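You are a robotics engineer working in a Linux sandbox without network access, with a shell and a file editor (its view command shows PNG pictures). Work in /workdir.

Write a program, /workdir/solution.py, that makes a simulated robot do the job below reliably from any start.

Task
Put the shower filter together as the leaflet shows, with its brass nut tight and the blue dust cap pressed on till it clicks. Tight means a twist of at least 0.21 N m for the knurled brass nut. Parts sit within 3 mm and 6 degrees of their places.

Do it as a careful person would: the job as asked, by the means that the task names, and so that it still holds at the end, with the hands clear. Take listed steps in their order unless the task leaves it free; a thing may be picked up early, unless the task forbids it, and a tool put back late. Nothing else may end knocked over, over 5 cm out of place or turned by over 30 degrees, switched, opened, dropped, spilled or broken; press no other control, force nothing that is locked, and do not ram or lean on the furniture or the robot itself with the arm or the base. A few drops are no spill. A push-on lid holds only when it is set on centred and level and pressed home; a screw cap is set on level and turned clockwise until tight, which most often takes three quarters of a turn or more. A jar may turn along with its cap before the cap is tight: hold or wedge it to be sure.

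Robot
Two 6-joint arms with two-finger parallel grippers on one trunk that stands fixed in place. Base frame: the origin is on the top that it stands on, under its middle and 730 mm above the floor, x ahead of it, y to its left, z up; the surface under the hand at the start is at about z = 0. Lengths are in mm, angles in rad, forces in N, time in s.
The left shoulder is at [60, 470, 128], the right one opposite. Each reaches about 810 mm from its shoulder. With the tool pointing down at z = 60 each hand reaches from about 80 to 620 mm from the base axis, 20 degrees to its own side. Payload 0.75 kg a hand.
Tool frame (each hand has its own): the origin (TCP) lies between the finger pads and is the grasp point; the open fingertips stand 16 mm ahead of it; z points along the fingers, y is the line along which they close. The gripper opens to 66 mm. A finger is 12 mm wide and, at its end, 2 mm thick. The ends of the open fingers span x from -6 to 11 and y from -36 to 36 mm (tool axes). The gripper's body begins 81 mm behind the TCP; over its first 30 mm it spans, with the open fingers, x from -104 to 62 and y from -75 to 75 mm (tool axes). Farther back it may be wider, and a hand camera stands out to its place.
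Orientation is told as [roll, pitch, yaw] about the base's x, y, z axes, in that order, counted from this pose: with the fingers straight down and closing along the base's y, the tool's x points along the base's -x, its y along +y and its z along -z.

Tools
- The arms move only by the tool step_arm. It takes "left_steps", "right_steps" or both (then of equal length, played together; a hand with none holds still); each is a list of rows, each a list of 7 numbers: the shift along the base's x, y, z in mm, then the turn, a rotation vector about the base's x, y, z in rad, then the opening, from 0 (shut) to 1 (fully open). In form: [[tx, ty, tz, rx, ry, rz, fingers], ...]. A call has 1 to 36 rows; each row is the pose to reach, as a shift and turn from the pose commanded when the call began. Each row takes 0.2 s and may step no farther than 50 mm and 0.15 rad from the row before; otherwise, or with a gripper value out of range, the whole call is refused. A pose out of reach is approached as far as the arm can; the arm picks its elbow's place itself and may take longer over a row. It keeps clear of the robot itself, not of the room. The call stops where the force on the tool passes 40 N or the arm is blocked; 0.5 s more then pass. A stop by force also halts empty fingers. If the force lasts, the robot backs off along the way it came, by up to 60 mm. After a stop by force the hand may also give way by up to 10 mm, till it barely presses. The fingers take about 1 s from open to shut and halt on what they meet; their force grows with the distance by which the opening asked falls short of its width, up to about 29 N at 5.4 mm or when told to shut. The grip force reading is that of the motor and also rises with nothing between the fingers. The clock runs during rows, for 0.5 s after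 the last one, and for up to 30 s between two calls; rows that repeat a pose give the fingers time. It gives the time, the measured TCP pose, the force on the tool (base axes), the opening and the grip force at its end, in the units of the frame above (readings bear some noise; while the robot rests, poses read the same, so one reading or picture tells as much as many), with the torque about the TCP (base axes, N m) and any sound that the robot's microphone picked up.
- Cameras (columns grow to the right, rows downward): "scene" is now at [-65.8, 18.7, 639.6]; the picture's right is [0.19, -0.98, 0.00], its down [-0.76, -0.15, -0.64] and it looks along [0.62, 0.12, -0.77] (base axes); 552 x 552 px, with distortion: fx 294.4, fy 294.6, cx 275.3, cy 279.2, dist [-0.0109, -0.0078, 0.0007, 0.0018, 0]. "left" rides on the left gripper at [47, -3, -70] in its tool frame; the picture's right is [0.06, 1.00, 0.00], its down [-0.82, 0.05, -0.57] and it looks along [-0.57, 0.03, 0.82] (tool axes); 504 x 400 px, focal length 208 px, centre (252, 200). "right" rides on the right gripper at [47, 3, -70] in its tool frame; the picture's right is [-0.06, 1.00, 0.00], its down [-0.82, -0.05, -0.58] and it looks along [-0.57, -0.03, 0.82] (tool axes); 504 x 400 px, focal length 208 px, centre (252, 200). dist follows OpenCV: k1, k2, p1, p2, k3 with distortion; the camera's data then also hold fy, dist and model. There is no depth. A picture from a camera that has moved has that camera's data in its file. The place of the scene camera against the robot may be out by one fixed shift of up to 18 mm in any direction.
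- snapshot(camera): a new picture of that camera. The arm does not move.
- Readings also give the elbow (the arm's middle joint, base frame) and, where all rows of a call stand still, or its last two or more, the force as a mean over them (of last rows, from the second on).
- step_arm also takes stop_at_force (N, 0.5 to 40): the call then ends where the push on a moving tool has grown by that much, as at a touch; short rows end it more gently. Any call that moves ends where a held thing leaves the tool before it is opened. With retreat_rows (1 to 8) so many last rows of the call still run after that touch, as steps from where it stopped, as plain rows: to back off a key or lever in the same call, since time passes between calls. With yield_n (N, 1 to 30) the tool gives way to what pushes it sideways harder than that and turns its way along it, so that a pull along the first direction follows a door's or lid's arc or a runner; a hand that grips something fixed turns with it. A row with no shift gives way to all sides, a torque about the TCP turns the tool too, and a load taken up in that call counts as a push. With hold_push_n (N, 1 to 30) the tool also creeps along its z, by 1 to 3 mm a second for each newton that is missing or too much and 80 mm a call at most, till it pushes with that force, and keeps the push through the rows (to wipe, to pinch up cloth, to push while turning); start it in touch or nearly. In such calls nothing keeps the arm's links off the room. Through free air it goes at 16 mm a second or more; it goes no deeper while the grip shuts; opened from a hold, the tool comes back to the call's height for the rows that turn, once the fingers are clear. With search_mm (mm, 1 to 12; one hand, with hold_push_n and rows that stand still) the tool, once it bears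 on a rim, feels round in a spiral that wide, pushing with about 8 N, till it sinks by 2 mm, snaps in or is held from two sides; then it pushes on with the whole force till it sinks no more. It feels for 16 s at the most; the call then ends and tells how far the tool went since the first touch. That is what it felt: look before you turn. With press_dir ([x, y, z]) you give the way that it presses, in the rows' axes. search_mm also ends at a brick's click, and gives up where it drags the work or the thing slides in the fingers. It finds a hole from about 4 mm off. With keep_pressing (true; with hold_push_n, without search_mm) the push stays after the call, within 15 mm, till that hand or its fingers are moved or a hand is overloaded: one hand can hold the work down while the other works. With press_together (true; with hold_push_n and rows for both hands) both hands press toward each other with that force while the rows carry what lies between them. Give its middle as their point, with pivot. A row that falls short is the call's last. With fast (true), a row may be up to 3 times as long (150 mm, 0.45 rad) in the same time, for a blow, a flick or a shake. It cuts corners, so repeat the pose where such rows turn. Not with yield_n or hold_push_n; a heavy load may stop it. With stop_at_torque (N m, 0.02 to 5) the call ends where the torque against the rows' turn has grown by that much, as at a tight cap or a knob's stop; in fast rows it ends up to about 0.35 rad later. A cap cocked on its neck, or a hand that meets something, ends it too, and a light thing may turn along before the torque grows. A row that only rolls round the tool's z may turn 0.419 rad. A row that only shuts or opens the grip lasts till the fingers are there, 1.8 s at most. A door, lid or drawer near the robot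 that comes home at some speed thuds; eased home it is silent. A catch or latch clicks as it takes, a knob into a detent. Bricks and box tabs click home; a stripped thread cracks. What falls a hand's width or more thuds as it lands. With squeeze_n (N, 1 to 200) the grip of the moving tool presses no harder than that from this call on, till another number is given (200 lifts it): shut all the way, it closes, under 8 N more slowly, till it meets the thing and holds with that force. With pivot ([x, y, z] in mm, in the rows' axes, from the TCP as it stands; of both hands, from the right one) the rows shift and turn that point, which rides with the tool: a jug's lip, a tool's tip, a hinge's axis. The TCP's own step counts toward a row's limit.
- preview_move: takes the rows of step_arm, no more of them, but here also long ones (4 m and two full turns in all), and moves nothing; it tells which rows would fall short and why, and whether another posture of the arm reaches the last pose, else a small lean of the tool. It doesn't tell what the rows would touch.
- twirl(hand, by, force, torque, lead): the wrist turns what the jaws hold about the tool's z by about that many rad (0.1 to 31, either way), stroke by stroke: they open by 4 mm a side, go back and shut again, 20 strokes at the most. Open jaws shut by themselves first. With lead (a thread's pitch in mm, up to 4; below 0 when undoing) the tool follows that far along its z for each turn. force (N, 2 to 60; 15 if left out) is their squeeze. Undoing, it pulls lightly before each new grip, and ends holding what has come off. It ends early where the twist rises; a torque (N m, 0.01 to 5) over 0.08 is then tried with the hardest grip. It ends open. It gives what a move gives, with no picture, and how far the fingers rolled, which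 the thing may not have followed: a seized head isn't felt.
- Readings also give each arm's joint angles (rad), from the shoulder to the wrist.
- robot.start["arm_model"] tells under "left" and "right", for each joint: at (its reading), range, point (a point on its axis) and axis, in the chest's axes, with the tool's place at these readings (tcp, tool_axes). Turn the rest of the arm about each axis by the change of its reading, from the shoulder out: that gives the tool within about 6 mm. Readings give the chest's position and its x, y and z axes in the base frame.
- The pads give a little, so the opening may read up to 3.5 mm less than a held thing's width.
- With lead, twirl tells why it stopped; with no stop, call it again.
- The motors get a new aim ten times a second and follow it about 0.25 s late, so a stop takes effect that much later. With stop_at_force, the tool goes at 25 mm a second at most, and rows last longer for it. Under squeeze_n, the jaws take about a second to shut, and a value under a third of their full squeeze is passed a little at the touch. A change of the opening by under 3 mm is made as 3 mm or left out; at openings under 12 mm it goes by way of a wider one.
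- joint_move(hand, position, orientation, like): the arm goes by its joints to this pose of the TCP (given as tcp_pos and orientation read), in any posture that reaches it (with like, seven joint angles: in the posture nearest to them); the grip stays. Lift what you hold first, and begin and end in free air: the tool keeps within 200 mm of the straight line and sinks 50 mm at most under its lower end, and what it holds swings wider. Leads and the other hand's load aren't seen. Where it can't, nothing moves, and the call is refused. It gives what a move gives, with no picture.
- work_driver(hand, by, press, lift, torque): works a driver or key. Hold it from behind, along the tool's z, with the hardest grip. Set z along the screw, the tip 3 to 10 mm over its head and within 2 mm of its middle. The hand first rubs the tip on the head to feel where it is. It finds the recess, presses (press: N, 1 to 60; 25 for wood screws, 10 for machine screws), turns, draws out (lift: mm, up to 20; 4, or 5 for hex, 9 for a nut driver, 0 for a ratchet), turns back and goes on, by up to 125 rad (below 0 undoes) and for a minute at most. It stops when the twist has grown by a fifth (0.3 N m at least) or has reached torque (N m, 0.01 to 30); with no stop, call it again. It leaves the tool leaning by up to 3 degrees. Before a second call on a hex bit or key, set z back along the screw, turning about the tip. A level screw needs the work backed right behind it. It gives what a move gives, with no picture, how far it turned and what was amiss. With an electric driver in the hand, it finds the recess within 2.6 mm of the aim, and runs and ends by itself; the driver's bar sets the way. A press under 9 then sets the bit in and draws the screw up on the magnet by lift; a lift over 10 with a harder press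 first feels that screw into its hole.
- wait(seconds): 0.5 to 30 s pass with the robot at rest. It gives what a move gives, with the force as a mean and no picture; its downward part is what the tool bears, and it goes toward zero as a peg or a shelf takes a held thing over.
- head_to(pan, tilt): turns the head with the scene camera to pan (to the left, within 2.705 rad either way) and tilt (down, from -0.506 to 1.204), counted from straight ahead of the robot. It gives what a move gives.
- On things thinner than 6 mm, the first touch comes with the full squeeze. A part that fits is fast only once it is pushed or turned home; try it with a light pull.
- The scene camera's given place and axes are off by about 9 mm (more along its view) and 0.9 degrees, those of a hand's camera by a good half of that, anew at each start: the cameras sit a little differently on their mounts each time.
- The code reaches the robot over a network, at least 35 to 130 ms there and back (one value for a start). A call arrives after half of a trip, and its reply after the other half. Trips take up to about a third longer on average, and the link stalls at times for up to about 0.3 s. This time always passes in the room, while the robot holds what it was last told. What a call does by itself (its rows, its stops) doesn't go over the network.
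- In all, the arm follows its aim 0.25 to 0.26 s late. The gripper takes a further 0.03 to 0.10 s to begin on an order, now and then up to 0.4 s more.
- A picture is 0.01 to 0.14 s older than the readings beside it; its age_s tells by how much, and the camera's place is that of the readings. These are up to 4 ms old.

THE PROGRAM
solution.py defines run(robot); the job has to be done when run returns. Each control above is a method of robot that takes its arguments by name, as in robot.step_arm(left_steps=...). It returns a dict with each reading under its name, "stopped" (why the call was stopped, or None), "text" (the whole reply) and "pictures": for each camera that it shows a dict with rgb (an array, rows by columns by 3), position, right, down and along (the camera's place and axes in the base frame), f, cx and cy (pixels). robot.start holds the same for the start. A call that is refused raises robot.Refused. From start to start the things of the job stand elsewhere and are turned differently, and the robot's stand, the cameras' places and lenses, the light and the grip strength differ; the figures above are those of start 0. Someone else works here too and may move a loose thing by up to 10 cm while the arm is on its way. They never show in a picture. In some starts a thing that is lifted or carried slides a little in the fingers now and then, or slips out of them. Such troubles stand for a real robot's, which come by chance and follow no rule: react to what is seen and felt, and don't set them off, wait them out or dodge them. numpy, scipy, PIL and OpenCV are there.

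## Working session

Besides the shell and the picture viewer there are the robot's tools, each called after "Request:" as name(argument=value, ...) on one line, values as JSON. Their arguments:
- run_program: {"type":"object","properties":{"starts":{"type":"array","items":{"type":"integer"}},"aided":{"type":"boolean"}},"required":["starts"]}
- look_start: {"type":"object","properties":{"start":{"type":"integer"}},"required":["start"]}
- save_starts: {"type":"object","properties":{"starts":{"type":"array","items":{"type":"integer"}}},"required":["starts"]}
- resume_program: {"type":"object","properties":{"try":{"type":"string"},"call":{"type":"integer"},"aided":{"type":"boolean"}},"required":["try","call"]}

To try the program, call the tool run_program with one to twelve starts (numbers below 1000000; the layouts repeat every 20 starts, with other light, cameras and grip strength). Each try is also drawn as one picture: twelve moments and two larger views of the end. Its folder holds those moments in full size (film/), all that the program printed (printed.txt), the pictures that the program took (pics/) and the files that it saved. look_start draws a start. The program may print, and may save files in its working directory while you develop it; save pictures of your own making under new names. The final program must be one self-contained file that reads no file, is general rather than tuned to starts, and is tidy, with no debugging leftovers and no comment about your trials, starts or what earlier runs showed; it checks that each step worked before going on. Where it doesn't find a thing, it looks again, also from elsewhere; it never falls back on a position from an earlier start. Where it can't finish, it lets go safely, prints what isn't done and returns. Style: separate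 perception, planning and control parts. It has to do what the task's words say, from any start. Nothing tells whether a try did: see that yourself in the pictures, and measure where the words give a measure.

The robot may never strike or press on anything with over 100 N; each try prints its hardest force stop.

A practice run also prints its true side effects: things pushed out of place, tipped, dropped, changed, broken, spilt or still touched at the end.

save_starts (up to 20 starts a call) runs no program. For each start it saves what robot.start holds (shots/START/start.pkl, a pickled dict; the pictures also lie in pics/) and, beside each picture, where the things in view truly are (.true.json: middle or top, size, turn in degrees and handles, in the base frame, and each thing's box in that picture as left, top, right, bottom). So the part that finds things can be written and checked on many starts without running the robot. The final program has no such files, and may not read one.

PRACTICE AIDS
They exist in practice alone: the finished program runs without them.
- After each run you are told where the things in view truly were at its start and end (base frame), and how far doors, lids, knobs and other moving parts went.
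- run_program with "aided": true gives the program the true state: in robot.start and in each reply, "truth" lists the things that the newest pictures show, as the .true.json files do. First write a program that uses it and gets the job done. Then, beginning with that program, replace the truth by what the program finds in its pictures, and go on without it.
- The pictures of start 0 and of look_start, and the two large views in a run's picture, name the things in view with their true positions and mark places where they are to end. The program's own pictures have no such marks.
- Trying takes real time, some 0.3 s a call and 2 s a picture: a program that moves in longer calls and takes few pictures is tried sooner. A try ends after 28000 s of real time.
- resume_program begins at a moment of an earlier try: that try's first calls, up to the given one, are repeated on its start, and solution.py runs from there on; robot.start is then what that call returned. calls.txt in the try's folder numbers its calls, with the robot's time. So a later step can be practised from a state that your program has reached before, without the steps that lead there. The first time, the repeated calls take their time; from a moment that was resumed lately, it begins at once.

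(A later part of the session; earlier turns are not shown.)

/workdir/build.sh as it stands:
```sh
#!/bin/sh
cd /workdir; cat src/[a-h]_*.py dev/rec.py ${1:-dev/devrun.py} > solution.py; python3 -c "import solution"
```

```bash
cd /workdir; cat src/d_*.py | tail -n +401; cat dev/rec.py; cat dev/devrun.py
```

```text
        return [*links, tool @ values[side, "tool"]]

    def joints_at(self, side, tool):
        """Joint readings at which the tool truly has that pose."""
        values = self.belief.values
        flange = inverse(values[side, "shoulder"]) @ tool @ inverse(values[side, "tool"])
        return joints_for(flange) - values[side, "joints"]

    # The things

    def pose(self, name):
        return self.belief.pose(name)

    def centre(self, name):
        return SHAPES[name].centre(self.pose(name))

    def upheaval(self, name, pose):
        """How unlikely it is that the part has come to point like that pose."""
        before = self.pose(name)[:3, 2] if name in self.belief.values else Z
        return 0.02 * (1 - pose[2, 2]) + (0.06 if name in self.studied else 0.03) * (1 - before @ pose[:3, 2])

    def neighbours(self, name):
        """The other located things, without those that ride on this one."""
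        return self.located - {name, *(self.stack if name == BASE else ())}

    def on_post(self, frame, height):
        """The pose on the post's axis at that height, turned about it like the frame."""
        base = self.pose(BASE)
        way = (inverse(base) @ frame)[:2, 0]
        return base @ pose_of(height * Z, np.arctan2(way[1], way[0]) * Z)

    def from_post(self, name):
        """The middle of a part's underside, in the base's frame."""
        return (inverse(self.pose(BASE)) @ self.pose(name))[:3, 3]

    def nearest_step(self, point):
        """How far a point lies outside the nearest board or foot plate, and in what direction."""
        steps = [(np.inf, X)]
        for name in self.located & {BASE, *BOARDS}:
            pose = self.pose(name)
            local = place(inverse(pose), point)[0] * [1, 1, 0]
            beyond = abs(local) - SHAPES[name].radius
            outward = np.maximum(beyond, 0) if beyond.max() > 0 else 1.0 * (beyond == beyond[:2].max())
            steps.append((length(outward) if beyond.max() > 0 else beyond.max(),
                          pose[:3, :3] @ unit(outward * np.sign(local))))
        return min(steps, key=lambda step: step[0])

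    def put(self, name, pose, sigma, parent=None):
        """Takes the thing to be at that pose, riding on the parent, within sigma in the parent's axes."""
        pose = inverse(self.belief.pose(parent)) @ pose
        self.belief.declare(name, pose, sigma, parent, SHAPES[name].pivot(pose))
        self.located.add(name)

    def loosen(self, name, sigma):
        """Allows for the thing having moved by about sigma, in its parent's axes."""
        self.belief.forget(name, 1, sigma, SHAPES[name].pivot(self.belief.values[name]))

    def lose(self, name):
        self.located.discard(name)
        self.studied.discard(name)
        if name in self.stack:
            self.stack.remove(name)

    def sides_near(self, name):
        """The hands, an empty one first, and of two empty ones the one whose shoulder is nearer."""
        return sorted(SIDES, key=lambda side: (self.held[side] is not None,
                                               length(self.shoulders[side][:3, 3] - self.centre(name))))

    # What the hands carry

    def holder(self, name):
        return next((side for side in SIDES if self.held[side] == name), None)

    def grip(self, name):
        """The pose of the tool that carries the part, in the part's frame."""
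        return inverse(self.belief.values[name])

    def take(self, name, side, pose):
        self.put(name, pose, GRIPPED, (side, "tool"))
        self.held[side] = name
        self.at_post.discard(name)

    def release(self, side):
        """The part leaves the hand; where it comes to rest remains to be seen."""
        name, self.held[side] = self.held[side], None
        if length(self.from_post(name)[:2]) < 15:
            self.at_post.add(name)
        self.put(name, self.pose(name), LOOSE)
        self.lose(name)

    # Pictures

    def turn_head(self, pan, tilt):
        self.robot.head_to(pan=pan, tilt=tilt)
        self.belief.forget("scene", 1, [5, 5, 5, 0.004, 0.004, 0.004])

    def snapshot(self, camera):
        return Sight(self, camera, self.robot.snapshot(camera=camera)["pictures"][camera])


class Sight:
    """One picture set against the world, to find things in it and to correct the world by."""

    def __init__(self, world, camera, picture):
        self.world, self.belief, self.camera, self.view = world, world.belief, camera, View(picture)
        if camera == "scene":
            self.belief.values["head"] = read_camera(picture)
        self.cover_robot()
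        table, earlier = self.view.table_colour(self.bare_table()), world.table_colours.setdefault(camera, [])
        if table is not None:
            earlier.append(table)
        self.view.develop(np.median(earlier or [USUAL_TABLE], axis=0))

    def from_base(self):
        return inverse(self.belief.pose(self.camera))

    def cover_robot(self):
        world, from_base = self.world, self.from_base()
        for side in SIDES:
            links = world.links_at(side, world.joints(side))
            for link, corners in ARM_HULLS + HAND_HULLS * (side != self.camera):
                pose = world.shoulders[side] if link is None else links[link]
                self.view.cover(place(from_base @ pose, corners))
            for corners in Fingers(world.gaps[side]).corners:
                self.view.cover(place(from_base @ links[-1], corners))
        if self.camera == "scene":
            self.view.cover(place(from_base, rod_corners(HEAD_POST.radius, 0, 60)))

    def bare_table(self):
        """Points of the table, in the camera's frame, that are near it and that no thing hides."""
        from_base = self.from_base()
        points = place(from_base, table_grid(12))
        points = points[length(points) < (1200 if self.camera == "scene" else 450)]
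        for name in self.world.located:
            back = inverse(from_base @ self.world.pose(name))
            points = points[~SHAPES[name].hides(place(back, points), back[:3, 3], 10)]
        return points

    def matcher(self, name, kind=Matcher):
        from_base = self.from_base()
        others = [(from_base @ self.world.pose(other), SHAPES[other])
                  for other in self.world.neighbours(name) - set(BOARDS)]
        riders = [(self.belief.values[part], SHAPES[part]) for part in self.world.stack if name == BASE]
        return kind(self.view, SHAPES[name], others, riders)

    def expect(self, key, shape, *more):
        expected, _, covariance = self.belief.relative(self.camera, key, shape.error)
        return Match(expected, covariance, *more)

    def accept(self, key, shape, match):
        self.belief.correct(self.camera, key, shape.error, match.pose, match.information)

    def set_camera(self):
        """Learns from the fingers' edges how the hand's camera sits on its mount."""
        key, fingers = (self.camera, "tool"), Fingers(self.world.gaps[self.camera])
        self.view.uncover()
        match = Matcher(self.view, fingers).best(self.expect(key, fingers) for _ in range(3))
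        if match.support > 0.6:
            self.accept(key, fingers, match)

    def track(self, name, slack):
        """Looks for a located thing at its place or, less readily, within slack of it.

        Tells True if it is there, False if it is gone, and None if the picture doesn't say.
        """
        matcher, shape, pose = self.matcher(name), SHAPES[name], self.world.pose(name)
        edge_share, body_share = matcher.shares_in_view(self.from_base() @ pose)
        if edge_share < 0.3:
            return None
        matches = [self.expect(name, shape) for _ in range(2)]
        if slack is not None:
            root = adjoint(shape.pivot(self.belief.values[name])) * slack
            doubt = 0.05 + 14 / len(matcher.outline(matches[0].expected)[0])     # few edges fit by chance
            matches += [Match(matches[0].expected, matches[0].covariance + root @ root.T, doubt, slack)
                        for _ in range(3)]
        match = matcher.best(matches)
        if match.support < (0.55 if match.colour > 0.25 else 0.7) or match.surprise > 5:
            return False if body_share > 0.6 and match.colour < 0.25 else None
        if match.premise is not None:
            self.world.loosen(name, match.premise)
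        self.accept(name, shape, match)
        return True

    def candidates(self, name, seeker, near, reach):
        """The places, best first, where the picture shows the thing's colour in its size."""
        shape, from_base = SHAPES[name], self.from_base()
        spots = table_grid(np.clip(shape.radius / 4, 3, 12))
        if near is not None:
            spots = spots[length((spots - near)[:, :2]) < reach]
        spots = spots[Matcher(self.view, shape, seeker.others).visible(spots + shape.middle[:3, 3], from_base)]
        for other in self.world.neighbours(name):
            if (other in BOARDS) == (name in BOARDS):
                points = place(inverse(self.world.pose(other)), spots + (22 if other == BASE else 8) * Z)
                spots = spots[SHAPES[other].distance(points) > 0.4 * shape.radius]
        poses = np.concatenate([shifted(pose, spots) for pose in usual_poses(name)])
        thin = slice(None, None, 2)
        _, scores = seeker.colour_scores(from_base @ poses, shape.inner[thin], shape.outer[thin])
        middles, found = shape.centre(poses), []
        while len(found) < 4 and len(scores) and scores.max() > 0.12:
            best = scores.argmax()
            plausible = seeker.burial(from_base @ poses[best]) < 0.5
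            found += [poses[best]] * int(plausible)
            scores[length(middles - middles[best]) < (1.5 if plausible else 0.5) * shape.radius] = 0
        return found

    def in_line(self, pose, shape, point):
        """The pose shifted level until the shape's centre is on the line of sight to the point."""
        centre, ray = shape.centre(pose), point - self.belief.pose(self.camera)[:3, 3]
        return shifted(pose, point + ray * (centre[2] - point[2]) / ray[2] - centre)

    def rests(self, name, candidate):
        """How a thing at about that place may rest: (pose, sigma, how unlikely that is) each."""
        shape, spot = SHAPES[name], SHAPES[name].centre(candidate)
        if not shape.round:
            turns = turned(Z, np.arange(-2, 4) * np.pi / 12)
            return [(pose, FLAT, 0) for pose in shifted(turns @ shifted(candidate, -spot), spot)]
        if self.camera == "scene":
            rests = [(pose, PROPPED, 0.2 * (pose[2, 2] < 0.5)) for pose in [np.eye(4), *lying_poses(shape)]]
            return [(self.in_line(shifted(pose, BOARD_HEIGHT / 2 * Z), shape, spot), *more) for pose, *more in rests]
        outside, outward = self.world.nearest_step(spot)
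        rests = []
        for pose in lying_poses(shape):
            rests += [(shifted(pose, 3 * Z), LOOSE, 0.1)]
            rests += [(pose, ROLLED, 0)] * int(outside > -10)
            rests += [(shifted(pose, BOARD_HEIGHT * Z), ROLLED, 0)] * int(outside < 10)
        for pose in upright_poses(shape):
            rests += [(pose, FLAT, 0.15 * (outside < shape.radius - 8)),
                      (shifted(pose, BOARD_HEIGHT * Z), FLAT, 0.15 * (outside > 8))]
            if -4 < outside < 1.3 * shape.radius + 6:
                rests += [(propped(shape, outside, outward) @ pose, PROPPED, 0.03)] * 2
            rests += [(pose_of(6 * Z, 0.3 * hinge) @ pose, LOOSE, 0.2) for hinge in heading(np.arange(5) * 0.4 * np.pi)]
        if shape.two_ended:
            rests = [(min(pose, pose @ shape.upended, key=partial(self.world.upheaval, name)), *more)
                     for pose, *more in rests]
        return [(self.in_line(pose, shape, spot), sigma, unlikely + self.world.upheaval(name, pose))
                for pose, sigma, unlikely in rests]

    def guesses(self, name, candidates):
        """Matches for all the ways to rest at these places, in groups: standing, lying and upended."""
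        shape, groups = SHAPES[name], {}
        for candidate in candidates:
            for pose, sigma, unlikely in self.rests(name, candidate):
                self.belief.declare("guess", pose, sigma, about=shape.pivot(pose))
                match = self.expect("guess", shape, unlikely, (pose, sigma))
                match.pin(shape.middle, np.clip(0.25 * shape.radius, 3, 10))
                groups.setdefault(round(pose[2, 2]), []).append(match)
        return groups.values()

    def find(self, name, near=None, reach=0.0):
        """Seeks the thing anew, anywhere or within reach of a place; tells whether it was found."""
        shape, seeker = SHAPES[name], self.matcher(name, Seeker)
        candidates = self.candidates(name, seeker, near, reach)
        if name in self.world.located and shape.round:
            candidates = candidates[:2] + [self.world.pose(name)]
        matches = [match for match in map(seeker.best, self.guesses(name, candidates))
                   if match.worth > 0.8 and match.colour > (0.1 if match.support > 0.7 else 0.25)]
        if not matches:
            return False
        match = max(matches, key=lambda match: match.worth + 1.5 * match.support)
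        pose, sigma = match.premise
        if shape.round and length(match.pose[:3, 3]) > 220:
            sigma = np.maximum(sigma, [0, 0, 4, 0.1, 0.1, 0])
        self.world.put(name, pose, sigma)
        match.expected, _, match.covariance = self.belief.relative(self.camera, name, shape.error)
        seeker.refine(match)
        self.accept(name, shape, match)
        if self.camera != "scene":
            self.world.studied.add(name)
        return True

    def find_on_post(self, name):
        """Seeks the part on the post, from its seat upward; tells whether it was found."""
        world = self.world
        world.lose(name)
        self.review()
        places = [(height, THREADED) for height in np.arange(SEATS[name], POST_HEIGHT, 12)]
        for height, sigma in [*places, (POST_HEIGHT - 1, COCKED)]:
            world.put(name, world.pose(BASE) @ pose_of(height * Z), sigma, BASE)
            if self.track(name, None):
                world.studied.add(name)
                return True
        world.lose(name)
        return False

    def review(self, anew=None, slack=None):
        """Checks the things near the camera against the world; returns those that it made out.

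        The thing named by anew is sought afresh, after any board that is still missing; slack
        tells how far others may have moved.
        """
        world, seen = self.world, set()
        for name in BOARDS:
            if anew and name not in world.located:
                self.find(name)
        slack = {**dict.fromkeys([BASE, *BOARDS], SHOVED), **dict.fromkeys(world.held.values(), SLID), **(slack or {})}
        for name in [name for name in SHAPES if name in {anew, *world.located} - {*world.stack[:-2]}]:
            shape, spot, pose = SHAPES[name], world.centre(name), self.from_base() @ world.pose(name)
            distance, found = length(shape.centre(pose)), None
            if name == anew:
                found = False
            elif name in world.studied or not shape.round:
                found = self.track(name, slack.get(name)) if distance < 400 or name == LEAFLET else None
            elif distance < 330 and self.matcher(name).shares_in_view(pose)[1] > 0.9:
                found = False
            if found is False and name not in world.stack and not world.holder(name):
                found = self.find(name, spot, 130)
                if not found and name in SEATS:
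                    world.lose(name)
            if found:
                seen.add(name)
                world.studied.add(name)
        return seen

# ---- development recorder ----
import pickle as _pk, io as _io, base64 as _b64, zlib as _zl
class _Rec:
    def __init__(self, robot):
        self._r = robot; self.Refused = robot.Refused; self.start = robot.start; self.calls = 0; self.states = {}; self.sights = {}
        self.log = [('start', {}, self._strip(robot.start))]
    def _strip(self, r):
        r = dict(r)
        r['pictures'] = {c: dict(p) for c, p in r.get('pictures', {}).items()}
        return r
    def __getattr__(self, name):
        if name.startswith('_'): raise AttributeError(name)
        f = getattr(self._r, name)
        def call(**kw):
            r = f(**kw)
            self.calls += 1
            self.log.append((name, kw, dict(self._strip(r), call=self.calls)))
            return r
        return call
    def note(self, *a):
        self.log.append(('note', a, None))
    def keep(self, label, job):
        self.states[label] = (self.calls, _dump(job))
    def save(self):
        _pk.dump(self.log, open('log.pkl', 'wb'))
        _pk.dump(self.states, open('states.pkl', 'wb'))
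        _pk.dump(self.sights, open('sights.pkl', 'wb'))
def _dump(job):
    class P(_pk.Pickler):
        def persistent_id(s, o):
            if isinstance(o, _Rec): return 'robot'
            if isinstance(o, dict) and 'stopped' in o and 'pictures' in o and o['pictures']: return 'reading'
            if isinstance(o, type) and globals().get(o.__name__) is o and o.__module__ == __name__: return 'class ' + o.__name__
    f = _io.BytesIO(); P(f, 4).dump(job); return f.getvalue()
def _load(data, robot):
    class U(_pk.Unpickler):
        def persistent_load(s, k): return robot if k == 'robot' else robot.start if k == 'reading' else globals()[k[6:]]
    return U(_io.BytesIO(data)).load()

np.set_printoptions(precision=1, suppress=True, linewidth=200)
import functools as _ft, traceback as _tb, time as _tm
_LINES=[];_T=[];_M=[]
def _say(robot,*a):
    _LINES.append(f"[{robot.calls}] "+' '.join(str(x) for x in a))
def _instrument(robot):
    init=Trouble.__init__
    def tinit(self,*a):
        init(self,*a); _say(robot,'TROUBLE',*a); _T.append(f'{robot.calls}:'+(str(a[0])[4:64] if a[0] not in _M else '"')); _M[:]=a
    Trouble.__init__=tinit
    def logged(name):
        f=getattr(Sight,name)
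        def g(self,*a,**k):
            if getattr(self,'_in',0): return f(self,*a,**k)
            before=_zl.compress(_dump(self.world),1); self._in=1
            try: r=f(self,*a,**k)
            finally: self._in=0
            robot.sights.setdefault(robot.calls,[]).append((self.camera,name,a,k,r,before,_zl.compress(_dump(self.world),1)))
            return r
        setattr(Sight,name,g)
    for name in ('review','find','find_on_post'): logged(name)
    def wrap(cls,name,after=None,keep=False):
        f=getattr(cls,name)
        def g(self,*a,**k):
            if keep: robot.keep(f"{name}_{'_'.join(str(x).split()[-1 if x in (NUT,CAP,TOP,SLEEVE) else 0] for x in a if isinstance(x,str))}_{robot.calls}",self)
            _say(robot,'>',name,*[x for x in a if isinstance(x,(str,float))])
            r=f(self,*a,**k)
            if after: _say(robot,'  ',name,*after(self,r,*a))
            return r
        g.__name__=name; g.__qualname__=f.__qualname__
        setattr(cls,name,g)
    D=np.array([1,1,1,57.3,57.3,57.3])
    wrap(Job,'mount',keep=True); wrap(Job,'tighten',keep=True); wrap(Job,'press_cap',keep=True)
    wrap(Job,'fetch',lambda j,r,n:(r,j.world.gaps[r],'lean',round(np.degrees(np.arccos(-j.world.grip(n)[2,2]))),'grip',j.world.grip(n)[:3,3]))
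    wrap(Job,'thread',keep=True); wrap(Job,'set_down'); wrap(Job,'align',lambda j,r,n,e,f,h,g:(len(e),g[:2],motion_between(j.world.on_post(f,h),j.world.pose(n))*D)); wrap(Job,'enter',lambda j,r,n,*a:(j.world.from_post(n),)); wrap(Job,'hold_base'); wrap(Rig,'study',lambda j,r,*a:(r,))
    wrap(Job,'seated',lambda j,r,n,s:(n,r,j.world.from_post(n)-SEATS[n]*Z))
    wrap(Job,'pull_nut',lambda j,r,s:(r,))
    wrap(Job,'grip_nut',lambda j,r,s,a:(a,round(r,1),j.world.gaps[s],j.arms[s].reading[s+'_grasp_force']))
    wrap(Planner,'release_height',lambda p,r,n,*a:(round(r-SEATS[n]),))
    roll=Arm.roll
    def rl(self,*a,**k):
        try: roll(self,*a,**k)
        finally:
            if not self.opening: _LINES[-1]+=f' {self.twist:.2f}'+'!'*bool(self.reading['stopped'])
    Arm.roll=rl
    loosen=World.loosen
    def lo(self,name,sigma):
        if sigma is SHOVED or sigma is SLID: _say(robot,'   slack',name)
        loosen(self,name,sigma)
    World.loosen=lo
    press=Arm.press
    def pr(self,force,way,keep=False):
        press(self,force,way,keep); _say(robot,'   press',force,self.reading[self.side+'_force'],self.sounds)
    Arm.press=pr
_run=run
def _go(robot,body):
    _instrument(robot); t=_tm.process_time()
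    try: body()
    except Exception:
        _LINES.append(_tb.format_exc()); print(_tb.format_exc()[-600:])
    finally:
        last=[r for n,k,r in robot.log if r and 'time' in r][-1]
        print(*_T,'cpu',round(_tm.process_time()-t))
        open('trace.txt','w').write('\n'.join(_LINES)); robot.save()
def run(robot):
    robot=_Rec(robot)
    _go(robot,lambda:_run(robot))
```

```bash
cd /workdir; ./build.sh
```

```text
(no output)
```

Request:
run_program(starts=[4000,4002,4005,4008,4011,4013,4016,4018,4019,4009,4017,4007])

```text
start 4000: the program ran to its end; ended at 1111 s after 510 calls; force stops 0; side effects: none; picture: runs/045_start4000/film.png
truly, at the start (base frame, mm): filter base middle [277.0, 132.0, 83.0], turned -42.0 degrees; sieve disc middle [346.0, 417.0, 13.0], turned -20.0 degrees; white felt cartridge middle [252.0, 271.0, 12.0], turned 4.0 degrees; black carbon cartridge middle [304.0, 503.0, 20.0], turned 168.0 degrees; orange mineral cartridge middle [372.0, 339.0, 20.0], turned 165.0 degrees; clear filter sleeve middle [438.0, -221.0, 51.0], turned 45.0 degrees; chrome filter top middle [391.0, -18.0, 18.0], turned -18.0 degrees; knurled brass nut middle [259.0, -46.0, 14.0], turned -64.0 degrees; blue dust cap middle [318.0, -247.0, 8.0], turned -60.0 degrees; housing board middle [338.0, -113.0, 4.0], turned -81.0 degrees; shower filter leaflet middle [586.0, 103.0, 133.0], turned -97.0 degrees; cartridge board middle [324.0, 420.0, 4.0], turned -103.0 degrees
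truly, at the end (base frame, mm): filter base middle [277.0, 131.0, 83.0], turned -42.0 degrees; sieve disc middle [275.0, 133.0, 44.0], turned -59.0 degrees; white felt cartridge middle [275.0, 133.0, 61.0], turned 1.0 degrees; black carbon cartridge middle [275.0, 133.0, 85.0], turned 108.0 degrees; orange mineral cartridge middle [275.0, 133.0, 109.0], turned 137.0 degrees; clear filter sleeve middle [275.0, 134.0, 81.0], turned -154.0 degrees; chrome filter top middle [274.0, 134.0, 132.0], turned 1.0 degrees; knurled brass nut middle [275.0, 133.0, 148.0], turned -93.0 degrees; blue dust cap middle [275.0, 133.0, 165.0], turned -146.0 degrees; cartridge board middle [324.0, 420.0, 4.0], turned -103.0 degrees; housing board middle [338.0, -113.0, 4.0], turned -81.0 degrees
The nut is tight: it bore a twist of 0.36 N m.
The cap has clicked home.
26:sieve disc lies otherwise than it seemed cpu 209

start 4002: the program ran to its end; ended at 1276 s after 603 calls; force stops 0; side effects: none; picture: runs/045_start4002/film.png
truly, at the start (base frame, mm): filter base middle [376.0, 46.0, 83.0], turned 99.0 degrees; sieve disc middle [384.0, 391.0, 13.0], turned -148.0 degrees; white felt cartridge middle [269.0, 247.0, 20.0], turned -36.0 degrees; black carbon cartridge middle [257.0, 342.0, 20.0], turned -155.0 degrees; orange mineral cartridge middle [407.0, 234.0, 20.0], turned 37.0 degrees; clear filter sleeve middle [391.0, -401.0, 27.0], turned -174.0 degrees; chrome filter top middle [249.0, -191.0, 18.0], turned 9.0 degrees; knurled brass nut middle [363.0, -107.0, 6.0], turned 163.0 degrees; blue dust cap middle [194.0, -271.0, 8.0], turned -7.0 degrees; housing board middle [334.0, -250.0, 4.0], turned -87.0 degrees; cartridge board middle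 [332.0, 323.0, 4.0], turned -87.0 degrees; shower filter leaflet middle [616.0, 24.0, 133.0], turned -91.0 degrees
truly, at the end (base frame, mm): filter base middle [381.0, 44.0, 83.0], turned 94.0 degrees; sieve disc middle [382.0, 40.0, 44.0], turned 156.0 degrees; white felt cartridge middle [382.0, 41.0, 61.0], turned -42.0 degrees; black carbon cartridge middle [382.0, 41.0, 85.0], turned -179.0 degrees; orange mineral cartridge middle [382.0, 41.0, 109.0], turned 10.0 degrees; clear filter sleeve middle [381.0, 41.0, 81.0], turned 170.0 degrees; chrome filter top middle [381.0, 41.0, 132.0], turned 135.0 degrees; knurled brass nut middle [382.0, 41.0, 148.0], turned 65.0 degrees; blue dust cap middle [382.0, 41.0, 165.0], turned -123.0 degrees; cartridge board middle [332.0, 323.0, 4.0], turned -87.0 degrees; housing board middle [334.0, -250.0, 4.0], turned -87.0 degrees
The nut is tight: it bore a twist of 0.47 N m.
The cap has clicked home.
412:left arm was stopped (stopped in row 21 (left hand): the tor cpu 241

start 4005: the program ran to its end; ended at 1130 s after 491 calls; force stops 0; side effects: none; picture: runs/045_start4005/film.png
truly, at the start (base frame, mm): filter base middle [314.0, 119.0, 83.0], turned -77.0 degrees; sieve disc middle [257.0, 444.0, 11.0], turned 124.0 degrees; white felt cartridge middle [359.0, 282.0, 20.0], turned 53.0 degrees; black carbon cartridge middle [263.0, 367.0, 20.0], turned -36.0 degrees; orange mineral cartridge middle [264.0, 237.0, 18.0], turned -43.0 degrees; clear filter sleeve middle [400.0, -275.0, 51.0], turned 77.0 degrees; chrome filter top middle [390.0, -57.0, 14.0], turned -156.0 degrees; knurled brass nut middle [278.0, -298.0, 6.0], turned -20.0 degrees; blue dust cap middle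 [118.0, -260.0, 8.0], turned -142.0 degrees; cartridge board middle [285.0, 340.0, 4.0], turned -90.0 degrees; housing board middle [284.0, -161.0, 4.0], turned -93.0 degrees; shower filter leaflet middle [545.0, 102.0, 133.0], turned -89.0 degrees
truly, at the end (base frame, mm): filter base middle [315.0, 118.0, 83.0], turned -77.0 degrees; sieve disc middle [315.0, 121.0, 44.0], turned -13.0 degrees; white felt cartridge middle [315.0, 121.0, 61.0], turned 35.0 degrees; black carbon cartridge middle [315.0, 121.0, 85.0], turned -50.0 degrees; orange mineral cartridge middle [315.0, 121.0, 109.0], turned -2.0 degrees; clear filter sleeve middle [314.0, 121.0, 81.0], turned 161.0 degrees; chrome filter top middle [314.0, 121.0, 132.0], turned -130.0 degrees; knurled brass nut middle [315.0, 121.0, 148.0], turned 155.0 degrees; blue dust cap middle [315.0, 121.0, 165.0], turned 19.0 degrees; cartridge board middle [285.0, 340.0, 4.0], turned -90.0 degrees; housing board middle [284.0, -161.0, 4.0], turned -93.0 degrees
The nut is tight: it bore a twist of 0.35 N m.
The cap has clicked home.
24:sieve disc lies otherwise than it seemed cpu 213

start 4008: the program ran to its end; ended at 1331 s after 623 calls; force stops 0; side effects: none; picture: runs/045_start4008/film.png
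truly, at the start (base frame, mm): filter base middle [179.0, -6.0, 83.0], turned 13.0 degrees; sieve disc middle [226.0, 270.0, 13.0], turned -177.0 degrees; white felt cartridge middle [188.0, 184.0, 20.0], turned -58.0 degrees; black carbon cartridge middle [195.0, 366.0, 17.0], turned 101.0 degrees; orange mineral cartridge middle [73.0, 185.0, 16.0], turned -63.0 degrees; clear filter sleeve middle [63.0, -112.0, 51.0], turned -61.0 degrees; chrome filter top middle [254.0, -230.0, 18.0], turned -111.0 degrees; knurled brass nut middle [225.0, -350.0, 6.0], turned -159.0 degrees; blue dust cap middle [63.0, -342.0, 8.0], turned 37.0 degrees; shower filter leaflet middle [454.0, 44.0, 133.0], turned -87.0 degrees; housing board middle [188.0, -218.0, 4.0], turned -88.0 degrees; cartridge board middle [183.0, 255.0, 4.0], turned -86.0 degrees
truly, at the end (base frame, mm): filter base middle [180.0, -6.0, 83.0], turned 13.0 degrees; sieve disc middle [177.0, -6.0, 44.0], turned 159.0 degrees; white felt cartridge middle [177.0, -6.0, 61.0], turned -67.0 degrees; black carbon cartridge middle [177.0, -6.0, 85.0], turned 19.0 degrees; orange mineral cartridge middle [177.0, -6.0, 109.0], turned 39.0 degrees; clear filter sleeve middle [177.0, -6.0, 81.0], turned -153.0 degrees; chrome filter top middle [176.0, -6.0, 132.0], turned -80.0 degrees; knurled brass nut middle [177.0, -7.0, 148.0], turned -174.0 degrees; blue dust cap middle [177.0, -7.0, 165.0], turned -64.0 degrees; cartridge board middle [183.0, 255.0, 4.0], turned -86.0 degrees; housing board middle [188.0, -218.0, 4.0], turned -88.0 degrees
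The nut is tight: it bore a twist of 0.45 N m.
The cap has clicked home.
427:left arm was stopped (stopped in row 22 (left hand): the tor cpu 240

start 4011: the program ran to its end; ended at 1189 s after 536 calls; force stops 0; side effects: none; picture: runs/045_start4011/film.png
truly, at the start (base frame, mm): filter base middle [389.0, 66.0, 83.0], turned -128.0 degrees; sieve disc middle [383.0, 365.0, 13.0], turned -58.0 degrees; white felt cartridge middle [348.0, 220.0, 17.0], turned -14.0 degrees; black carbon cartridge middle [303.0, 406.0, 20.0], turned -135.0 degrees; orange mineral cartridge middle [239.0, 227.0, 16.0], turned 98.0 degrees; clear filter sleeve middle [400.0, -362.0, 51.0], turned -173.0 degrees; chrome filter top middle [223.0, -158.0, 10.0], turned 28.0 degrees; knurled brass nut middle [435.0, -111.0, 6.0], turned -109.0 degrees; blue dust cap middle [252.0, -229.0, 16.0], turned 56.0 degrees; housing board middle [345.0, -240.0, 4.0], turned -93.0 degrees; cartridge board middle [315.0, 333.0, 4.0], turned -95.0 degrees; shower filter leaflet middle [592.0, 38.0, 133.0], turned -83.0 degrees
truly, at the end (base frame, mm): filter base middle [388.0, 71.0, 83.0], turned -124.0 degrees; sieve disc middle [391.0, 73.0, 44.0], turned -70.0 degrees; white felt cartridge middle [390.0, 73.0, 61.0], turned 59.0 degrees; black carbon cartridge middle [390.0, 73.0, 85.0], turned -143.0 degrees; orange mineral cartridge middle [390.0, 73.0, 109.0], turned 56.0 degrees; clear filter sleeve middle [390.0, 73.0, 81.0], turned -34.0 degrees; chrome filter top middle [391.0, 74.0, 132.0], turned -90.0 degrees; knurled brass nut middle [390.0, 73.0, 148.0], turned -53.0 degrees; blue dust cap middle [390.0, 73.0, 165.0], turned -40.0 degrees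; cartridge board middle [315.0, 333.0, 4.0], turned -95.0 degrees; housing board middle [345.0, -240.0, 4.0], turned -93.0 degrees
The nut is tight: it bore a twist of 0.36 N m.
The cap has clicked home.
96:black cartridge slipped out of the left hand cpu 213

start 4013: the program ran to its end; ended at 1295 s after 614 calls; force stops 0; side effects: none; picture: runs/045_start4013/film.png
truly, at the start (base frame, mm): filter base middle [215.0, 108.0, 83.0], turned 60.0 degrees; sieve disc middle [325.0, 438.0, 12.0], turned 96.0 degrees; white felt cartridge middle [272.0, 237.0, 18.0], turned 28.0 degrees; black carbon cartridge middle [210.0, 389.0, 20.0], turned 115.0 degrees; orange mineral cartridge middle [184.0, 225.0, 12.0], turned -146.0 degrees; clear filter sleeve middle [257.0, -99.0, 55.0], turned -93.0 degrees; chrome filter top middle [369.0, -147.0, 18.0], turned 178.0 degrees; knurled brass nut middle [408.0, -237.0, 6.0], turned 164.0 degrees; blue dust cap middle [215.0, -269.0, 16.0], turned -176.0 degrees; housing board middle [285.0, -180.0, 4.0], turned -90.0 degrees; shower filter leaflet middle [567.0, 117.0, 133.0], turned -91.0 degrees; cartridge board middle [291.0, 341.0, 4.0], turned -91.0 degrees
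truly, at the end (base frame, mm): filter base middle [216.0, 110.0, 83.0], turned 58.0 degrees; sieve disc middle [214.0, 108.0, 44.0], turned -72.0 degrees; white felt cartridge middle [214.0, 108.0, 61.0], turned 59.0 degrees; black carbon cartridge middle [214.0, 108.0, 85.0], turned 110.0 degrees; orange mineral cartridge middle [214.0, 108.0, 109.0], turned -159.0 degrees; clear filter sleeve middle [214.0, 108.0, 81.0], turned -93.0 degrees; chrome filter top middle [215.0, 107.0, 132.0], turned -131.0 degrees; knurled brass nut middle [214.0, 108.0, 148.0], turned 6.0 degrees; blue dust cap middle [214.0, 108.0, 165.0], turned 74.0 degrees; cartridge board middle [291.0, 341.0, 4.0], turned -91.0 degrees; housing board middle [285.0, -180.0, 4.0], turned -90.0 degrees
The nut is tight: it bore a twist of 0.33 N m.
The cap has clicked home.
154:orange cartridge slipped out of the left hand 575:blue cap doesn't slide on cpu 265

start 4016: the program ran to its end; ended at 1325 s after 638 calls; force stops 0; side effects: none; picture: runs/045_start4016/film.png
truly, at the start (base frame, mm): filter base middle [249.0, -50.0, 83.0], turned 111.0 degrees; sieve disc middle [275.0, 329.0, 13.0], turned 45.0 degrees; white felt cartridge middle [356.0, 268.0, 20.0], turned -102.0 degrees; black carbon cartridge middle [167.0, 272.0, 20.0], turned 3.0 degrees; orange mineral cartridge middle [295.0, 184.0, 20.0], turned -176.0 degrees; clear filter sleeve middle [248.0, -352.0, 51.0], turned -87.0 degrees; chrome filter top middle [359.0, -167.0, 16.0], turned -93.0 degrees; knurled brass nut middle [114.0, -137.0, 6.0], turned 74.0 degrees; blue dust cap middle [99.0, -248.0, 8.0], turned -103.0 degrees; shower filter leaflet middle [515.0, 6.0, 133.0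], turned -88.0 degrees; housing board middle [252.0, -229.0, 4.0], turned -94.0 degrees; cartridge board middle [262.0, 257.0, 4.0], turned -76.0 degrees
truly, at the end (base frame, mm): filter base middle [250.0, -51.0, 83.0], turned 111.0 degrees; sieve disc middle [251.0, -54.0, 44.0], turned 14.0 degrees; white felt cartridge middle [251.0, -54.0, 61.0], turned -140.0 degrees; black carbon cartridge middle [250.0, -54.0, 85.0], turned 35.0 degrees; orange mineral cartridge middle [251.0, -54.0, 109.0], turned 160.0 degrees; clear filter sleeve middle [250.0, -54.0, 81.0], turned -31.0 degrees; chrome filter top middle [251.0, -54.0, 132.0], turned -146.0 degrees; knurled brass nut middle [251.0, -54.0, 148.0], turned -18.0 degrees; blue dust cap middle [251.0, -54.0, 165.0], turned -108.0 degrees; cartridge board middle [262.0, 257.0, 4.0], turned -76.0 degrees; housing board middle [252.0, -229.0, 4.0], turned -94.0 degrees
The nut is tight: it bore a twist of 0.38 N m.
The cap has clicked home.
cpu 264

start 4018: the program ran to its end; ended at 1220 s after 557 calls; force stops 0; side effects: none; picture: runs/045_start4018/film.png
truly, at the start (base frame, mm): filter base middle [229.0, 46.0, 83.0], turned -147.0 degrees; sieve disc middle [331.0, 454.0, 13.0], turned 26.0 degrees; white felt cartridge middle [298.0, 271.0, 20.0], turned 76.0 degrees; black carbon cartridge middle [227.0, 418.0, 20.0], turned 19.0 degrees; orange mineral cartridge middle [373.0, 216.0, 12.0], turned 39.0 degrees; clear filter sleeve middle [390.0, -265.0, 51.0], turned -158.0 degrees; chrome filter top middle [340.0, -109.0, 18.0], turned -163.0 degrees; knurled brass nut middle [220.0, -138.0, 14.0], turned 25.0 degrees; blue dust cap middle [151.0, -228.0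, 8.0], turned -37.0 degrees; housing board middle [289.0, -185.0, 4.0], turned -106.0 degrees; shower filter leaflet middle [556.0, 53.0, 133.0], turned -90.0 degrees; cartridge board middle [282.0, 360.0, 4.0], turned -85.0 degrees
truly, at the end (base frame, mm): filter base middle [229.0, 47.0, 83.0], turned -146.0 degrees; sieve disc middle [232.0, 49.0, 44.0], turned -41.0 degrees; white felt cartridge middle [232.0, 49.0, 61.0], turned 54.0 degrees; black carbon cartridge middle [232.0, 49.0, 85.0], turned -4.0 degrees; orange mineral cartridge middle [232.0, 49.0, 109.0], turned 7.0 degrees; clear filter sleeve middle [232.0, 49.0, 81.0], turned -91.0 degrees; chrome filter top middle [231.0, 49.0, 132.0], turned -127.0 degrees; knurled brass nut middle [232.0, 48.0, 148.0], turned -6.0 degrees; blue dust cap middle [232.0, 48.0, 165.0], turned -16.0 degrees; cartridge board middle [282.0, 360.0, 4.0], turned -85.0 degrees; housing board middle [289.0, -185.0, 4.0], turned -106.0 degrees
The nut is tight: it bore a twist of 0.47 N m.
The cap has clicked home.
487:blue cap lies otherwise than it seemed cpu 231

start 4019: the program ran to its end; ended at 1442 s after 719 calls; force stops 0; side effects: none; picture: runs/045_start4019/film.png
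truly, at the start (base frame, mm): filter base middle [228.0, 67.0, 83.0], turned -105.0 degrees; sieve disc middle [201.0, 301.0, 13.0], turned -54.0 degrees; white felt cartridge middle [184.0, 202.0, 20.0], turned -119.0 degrees; black carbon cartridge middle [214.0, 394.0, 12.0], turned 20.0 degrees; orange mineral cartridge middle [347.0, 180.0, 12.0], turned -111.0 degrees; clear filter sleeve middle [341.0, -264.0, 55.0], turned -95.0 degrees; chrome filter top middle [312.0, -106.0, 15.0], turned 172.0 degrees; knurled brass nut middle [333.0, -352.0, 6.0], turned -166.0 degrees; blue dust cap middle [92.0, -227.0, 8.0], turned 44.0 degrees; shower filter leaflet middle [492.0, 7.0, 133.0], turned -91.0 degrees; housing board middle [273.0, -209.0, 4.0], turned -95.0 degrees; cartridge board middle [239.0, 276.0, 4.0], turned -75.0 degrees
truly, at the end (base frame, mm): filter base middle [205.0, -20.0, 83.0], turned -105.0 degrees; sieve disc middle [206.0, -18.0, 44.0], turned -85.0 degrees; white felt cartridge middle [206.0, -18.0, 61.0], turned -130.0 degrees; black carbon cartridge middle [206.0, -18.0, 85.0], turned 4.0 degrees; orange mineral cartridge middle [206.0, -17.0, 109.0], turned -138.0 degrees; clear filter sleeve middle [206.0, -16.0, 81.0], turned -64.0 degrees; chrome filter top middle [206.0, -17.0, 132.0], turned 141.0 degrees; knurled brass nut middle [206.0, -17.0, 148.0], turned -127.0 degrees; blue dust cap middle [206.0, -17.0, 165.0], turned 31.0 degrees; cartridge board middle [239.0, 276.0, 4.0], turned -75.0 degrees; housing board middle [273.0, -209.0, 4.0], turned -95.0 degrees
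The nut is tight: it bore a twist of 0.38 N m.
The cap has clicked home.
551:left arm was stopped (stopped in row 4 (left hand): the torq cpu 243

start 4009: the program ran to its end; ended at 1088 s after 496 calls; force stops 0; side effects: none; picture: runs/045_start4009/film.png
truly, at the start (base frame, mm): filter base middle [237.0, -12.0, 83.0], turned 105.0 degrees; sieve disc middle [251.0, 391.0, 13.0], turned -12.0 degrees; white felt cartridge middle [314.0, 204.0, 17.0], turned 172.0 degrees; black carbon cartridge middle [169.0, 294.0, 20.0], turned 168.0 degrees; orange mineral cartridge middle [330.0, 305.0, 20.0], turned 96.0 degrees; clear filter sleeve middle [357.0, -332.0, 51.0], turned -2.0 degrees; chrome filter top middle [160.0, -208.0, 18.0], turned 62.0 degrees; knurled brass nut middle [269.0, -105.0, 6.0], turned -80.0 degrees; blue dust cap middle [214.0, -311.0, 16.0], turned 40.0 degrees; housing board middle [229.0, -239.0, 4.0], turned -88.0 degrees; shower filter leaflet middle [513.0, 51.0, 133.0], turned -89.0 degrees; cartridge board middle [255.0, 295.0, 4.0], turned -70.0 degrees
truly, at the end (base frame, mm): filter base middle [322.0, 38.0, 83.0], turned 104.0 degrees; sieve disc middle [323.0, 35.0, 44.0], turned -51.0 degrees; white felt cartridge middle [323.0, 35.0, 61.0], turned 178.0 degrees; black carbon cartridge middle [322.0, 35.0, 85.0], turned 173.0 degrees; orange mineral cartridge middle [322.0, 35.0, 109.0], turned 72.0 degrees; clear filter sleeve middle [322.0, 35.0, 81.0], turned 41.0 degrees; chrome filter top middle [322.0, 35.0, 132.0], turned 49.0 degrees; knurled brass nut middle [322.0, 35.0, 148.0], turned -125.0 degrees; blue dust cap middle [322.0, 35.0, 165.0], turned -97.0 degrees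; cartridge board middle [255.0, 295.0, 4.0], turned -70.0 degrees; housing board middle [229.0, -239.0, 4.0], turned -88.0 degrees
The nut is tight: it bore a twist of 0.39 N m.
The cap has clicked home.
cpu 208

start 4017: the program ran to its end; ended at 1253 s after 579 calls; force stops 0; side effects: none; picture: runs/045_start4017/film.png
truly, at the start (base frame, mm): filter base middle [376.0, 53.0, 83.0], turned 149.0 degrees; sieve disc middle [282.0, 370.0, 13.0], turned -154.0 degrees; white felt cartridge middle [439.0, 243.0, 16.0], turned 19.0 degrees; black carbon cartridge middle [263.0, 266.0, 20.0], turned -60.0 degrees; orange mineral cartridge middle [344.0, 218.0, 20.0], turned 2.0 degrees; clear filter sleeve middle [453.0, -344.0, 51.0], turned -173.0 degrees; chrome filter top middle [342.0, -161.0, 18.0], turned -158.0 degrees; knurled brass nut middle [260.0, -161.0, 12.0], turned 108.0 degrees; blue dust cap middle [308.0, -257.0, 16.0], turned -67.0 degrees; cartridge board middle [324.0, 292.0, 4.0], turned -90.0 degrees; housing board middle [335.0, -251.0, 4.0], turned -82.0 degrees; shower filter leaflet middle [604.0, 28.0, 133.0], turned -89.0 degrees
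truly, at the end (base frame, mm): filter base middle [380.0, 56.0, 83.0], turned 146.0 degrees; sieve disc middle [383.0, 54.0, 44.0], turned -154.0 degrees; white felt cartridge middle [383.0, 54.0, 61.0], turned -34.0 degrees; black carbon cartridge middle [382.0, 54.0, 85.0], turned -169.0 degrees; orange mineral cartridge middle [382.0, 54.0, 109.0], turned 48.0 degrees; clear filter sleeve middle [382.0, 55.0, 81.0], turned -118.0 degrees; chrome filter top middle [382.0, 54.0, 132.0], turned 121.0 degrees; knurled brass nut middle [382.0, 54.0, 148.0], turned 116.0 degrees; blue dust cap middle [382.0, 54.0, 165.0], turned 159.0 degrees; cartridge board middle [324.0, 292.0, 4.0], turned -90.0 degrees; housing board middle [335.0, -252.0, 4.0], turned -82.0 degrees
The nut is tight: it bore a twist of 0.44 N m.
The cap has clicked home.
429:left arm was stopped (stopped in row 4 (left hand): the torq cpu 248

start 4007: the program ran to its end; ended at 1260 s after 607 calls; force stops 0; side effects: none; picture: runs/045_start4007/film.png
truly, at the start (base frame, mm): filter base middle [298.0, -60.0, 83.0], turned -12.0 degrees; sieve disc middle [297.0, 305.0, 5.0], turned -175.0 degrees; white felt cartridge middle [330.0, 64.0, 18.0], turned -134.0 degrees; black carbon cartridge middle [328.0, 210.0, 20.0], turned -124.0 degrees; orange mineral cartridge middle [430.0, 203.0, 19.0], turned -132.0 degrees; clear filter sleeve middle [381.0, -430.0, 55.0], turned 92.0 degrees; chrome filter top middle [406.0, -247.0, 18.0], turned 23.0 degrees; knurled brass nut middle [311.0, -291.0, 14.0], turned -60.0 degrees; blue dust cap middle [199.0, -413.0, 8.0], turned -17.0 degrees; cartridge board middle [334.0, 167.0, 4.0], turned -82.0 degrees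; housing board middle [364.0, -330.0, 4.0], turned -102.0 degrees; shower filter leaflet middle [596.0, -83.0, 133.0], turned -92.0 degrees
truly, at the end (base frame, mm): filter base middle [299.0, -59.0, 83.0], turned -13.0 degrees; sieve disc middle [296.0, -58.0, 44.0], turned 26.0 degrees; white felt cartridge middle [296.0, -58.0, 61.0], turned -128.0 degrees; black carbon cartridge middle [296.0, -58.0, 85.0], turned 172.0 degrees; orange mineral cartridge middle [295.0, -58.0, 109.0], turned 142.0 degrees; clear filter sleeve middle [296.0, -59.0, 81.0], turned 148.0 degrees; chrome filter top middle [296.0, -59.0, 132.0], turned 61.0 degrees; knurled brass nut middle [296.0, -58.0, 148.0], turned 11.0 degrees; blue dust cap middle [296.0, -58.0, 165.0], turned 120.0 degrees; housing board middle [364.0, -330.0, 4.0], turned -102.0 degrees; cartridge board middle [334.0, 167.0, 4.0], turned -82.0 degrees
The nut is tight: it bore a twist of 0.37 N m.
The cap has clicked home.
64:white cartridge doesn't show where it was cpu 245
```

```bash
cd /workdir; diff -r src dev/src_044 && echo same; for s in 4009 4019; do echo == $s; head -24 runs/045_start$s/trace.txt; done; echo; for d in runs/045_start*; do echo $d $(grep -c -i thud $d/calls.txt) ; done; head -20 runs/045_start4009/calls.txt | cut -c1-200; cat dev/L.py; cat dev/mont.py
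```

```text
same
== 4009
[3] > study filter base right
[5]    study False
[5] > study filter base left
[8]    study True
[8] > study sieve disc left
[10]    study True
[10] > study filter base right
[13]    study True
[13] > study clear sleeve right
[15]    study True
[15] > study chrome top right
[17]    study True
[17] > mount sieve disc
[17] > fetch sieve disc
[27]    fetch left 43.2 lean 1 grip [ 2.4  0.  15.8]
[27] > thread sieve disc left
[31] > enter sieve disc 166.0
[31] > align sieve disc 166.0
[40]    align 2 [0. 0.] [-0.6  0.4  7.4 -0.4  2.2  1.3]
[43]    enter [ -0.1  -0.1 155.4]
[43] > release_height sieve disc left
[43]    release_height 39
[46] > seated sieve disc
[47]    seated sieve disc True [ 0.3 -0.2  0.7]
== 4019
[3] > study filter base left
[5]    study False
[5] > study filter base right
[8]    study False
[11] > study filter base right
[13]    study True
[13] > study clear sleeve right
[15]    study True
[15] > study chrome top right
[17]    study True
[17] > study brass nut right
[19]    study True
[19] > study blue cap right
[21]    study True
[21] > study filter base left
[24]    study True
[24] > study sieve disc left
[26]    study True
[26] > study black cartridge left
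[28]    study True
[28] > mount sieve disc
[28] > fetch sieve disc
[38]    fetch left 42.5 lean 0 grip [ 2.9 -0.  18.6]
[38] > thread sieve disc left

runs/045_start4000 0
runs/045_start4002 0
runs/045_start4005 0
runs/045_start4007 0
runs/045_start4008 0
runs/045_start4009 0
runs/045_start4011 0
runs/045_start4013 0
runs/045_start4016 0
runs/045_start4017 0
runs/045_start4018 0
runs/045_start4019 0
1 5.9 s step_arm
2 11.3 s step_arm
3 11.4 s snapshot
4 31.6 s step_arm
5 31.6 s snapshot
6 39.9 s step_arm
7 45.6 s step_arm
8 45.7 s snapshot
9 51.9 s step_arm
10 51.9 s snapshot
11 65.6 s step_arm
12 71.9 s step_arm
13 71.9 s snapshot
14 77.1 s step_arm
15 77.2 s snapshot
16 83.7 s step_arm
17 83.7 s snapshot
18 93.6 s step_arm
19 98.2 s step_arm
20 101.6 s step_arm
# library: from L import *
import sys,pickle,zlib,numpy as np,cv2,functools
sys.path.insert(0,'/workdir'); import solution as S
from solution import *
from PIL import Image
np.set_printoptions(precision=2,suppress=True,linewidth=200)
@functools.lru_cache(3)
def load(run):
    L=[e for e in pickle.load(open(f'/workdir/runs/{run}/log.pkl','rb')) if e[0]!='note']
    return {r.get('call',0):(n,k,r) for n,k,r in L}, pickle.load(open(f'/workdir/runs/{run}/sights.pkl','rb'))
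class _R: start={}
def world(run,call,after=False,k=0):
    return S._load(zlib.decompress(load(run)[1][call][k][6 if after else 5]),_R)
def sight(run,call,after=False,k=0):
    (cam,pic),=load(run)[0][call][2]['pictures'].items()
    return Sight(world(run,call,after,k),cam,pic)
def redo(run,call,k=0):
    s=sight(run,call,k=k); _,name,a,kw,r,*_=load(run)[1][call][k]
    return s,getattr(s,name)(*a,**kw),r
def truth(run,call):
    return {t['name']:t for t in load(run)[0][call][2].get('truth',[])}
def draw(s,zoom=2,crop=None,names=None,size=None,overlay=True):
    v=s.view; im=cv2.resize(v.rgb,None,fx=zoom,fy=zoom,interpolation=cv2.INTER_CUBIC)
    for n in (names or s.world.located) if overlay else ():
        pose=s.from_base()@s.world.pose(n)
        if (pose@SHAPES[n].middle)[2,3]<20: continue
        pts,_=s.matcher(n).outline(pose)
        for p in v.project(place(pose,pts)) if len(pts) else ():
            cv2.circle(im,tuple(int(x) for x in np.rint((p+.5)*zoom-.5)),1 if zoom>2 else 0,(255,0,0) if n!=BASE else (0,255,0),-1)
    if crop is not None:
        c=v.project(place(s.from_base(),np.array(crop[0],float))[0]); h=crop[1]
        im=cv2.getRectSubPix(im,(int(2*h*zoom),)*2,tuple(float(x) for x in c*zoom))
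    if s.camera!='scene': im=im[::-1,::-1]
    return np.ascontiguousarray(im)
def show(ims,cols=2,out='/tmp/s.png'):
    h=max(i.shape[0] for i in ims);w=max(i.shape[1] for i in ims);cols=min(cols,len(ims))
    W=np.zeros((h*-(-len(ims)//cols),w*cols,3),np.uint8)
    for k,i in enumerate(ims): W[k//cols*h:k//cols*h+i.shape[0],k%cols*w:k%cols*w+i.shape[1]]=i
    Image.fromarray(W).save(out)
def steps(r,k0,k1,name=None):
    C,Sg=load(r);w=None
    for k in range(k0,k1):
        n,kw,rep=C[k]
        if n=='step_arm':
            s='left' if 'left_steps' in kw else 'right'
            if w: w.note(rep)
            print(k,s[0],len(kw[s+'_steps']),w.from_post(name).round(1) if w and name else rep[s+'_tcp_pos'],(np.delete(rep[s+'_joint angles'],2)*1e3).astype(int),np.rint(rep[s+'_force']).astype(int),rep['stopped'] or '')
        elif k in Sg:
            a=world(r,k);w=world(r,k,1)
            print(k,'look',kw['camera'][0],*([a.from_post(name).round(1),w.from_post(name).round(1),name in (Sg[k][0][4] or ()) if not isinstance(Sg[k][0][4],(bool,np.bool_)) else Sg[k][0][4]] if name else []),'B' if isinstance(Sg[k][0][4],set) and BASE in Sg[k][0][4] else '-')
TN={BASE:'filter base',SIEVE:'sieve disc',WHITE:'white felt cartridge',BLACK:'black carbon cartridge',ORANGE:'orange mineral cartridge',SLEEVE:'clear filter sleeve',TOP:'chrome filter top',NUT:'knurled brass nut',CAP:'blue dust cap'}
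def true_rel(run,call,name):
    T=truth(run,call)
    if TN[BASE] not in T or TN[name] not in T: return None
    b=T[TN[BASE]]; axis=np.array(b['centre'])-3*heading(np.radians(b['yaw'])); axis[2]-=83
    return np.array(T[TN[name]]['centre'])-axis, b['tilt'], T[TN[name]]['tilt']
def est_rel(w,name):
    return w.centre(name)-place(w.pose(BASE),np.array([0,0,w.centre(name)[2]-w.pose(BASE)[2,3]]))[0]*[1,1,0]-w.pose(BASE)[2,3]*Z
_world=world
def world(run,call,after=False,k=0):
    w=_world(run,call,after,k)
    if any(not isinstance(v,list) for v in w.table_colours.values()): w.table_colours={c:list(v) for c,v in _tables(run,call).items()}
    return w
@functools.lru_cache(3)
def _alltables(run):
    out=[]
    for k in sorted(load(run)[1])[:40]:
        w=_world(run,k); w.table_colours={}
        (cam,pic),=load(run)[0][k][2]['pictures'].items()
        v=Sight.__new__(Sight); v.world,v.belief,v.camera,v.view=w,w.belief,cam,View(pic)
        if cam=='scene': w.belief.values['head']=read_camera(pic)
        v.cover_robot(); out.append((k,cam,v.view.table_colour(v.bare_table())))
    return out
def _tables(run,call):
    d={}
    for k,c,t in _alltables(run):
        if k<call and t is not None: d.setdefault(c,[]).append(t)
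    return d
import sys,cv2,numpy as np
run=sys.argv[1]; names=sys.argv[2:]
ims=[]
for n in names:
    im=cv2.imread(f'/workdir/runs/{run}/pics/{n}.png'); im=cv2.resize(im,(504,400))
    cv2.putText(im,n,(5,18),0,0.6,(0,255,255),2); ims.append(im)
while len(ims)%3: ims.append(np.zeros_like(ims[0]))
cv2.imwrite('/tmp/m.png',np.vstack([np.hstack(ims[i:i+3]) for i in range(0,len(ims),3)]))
```

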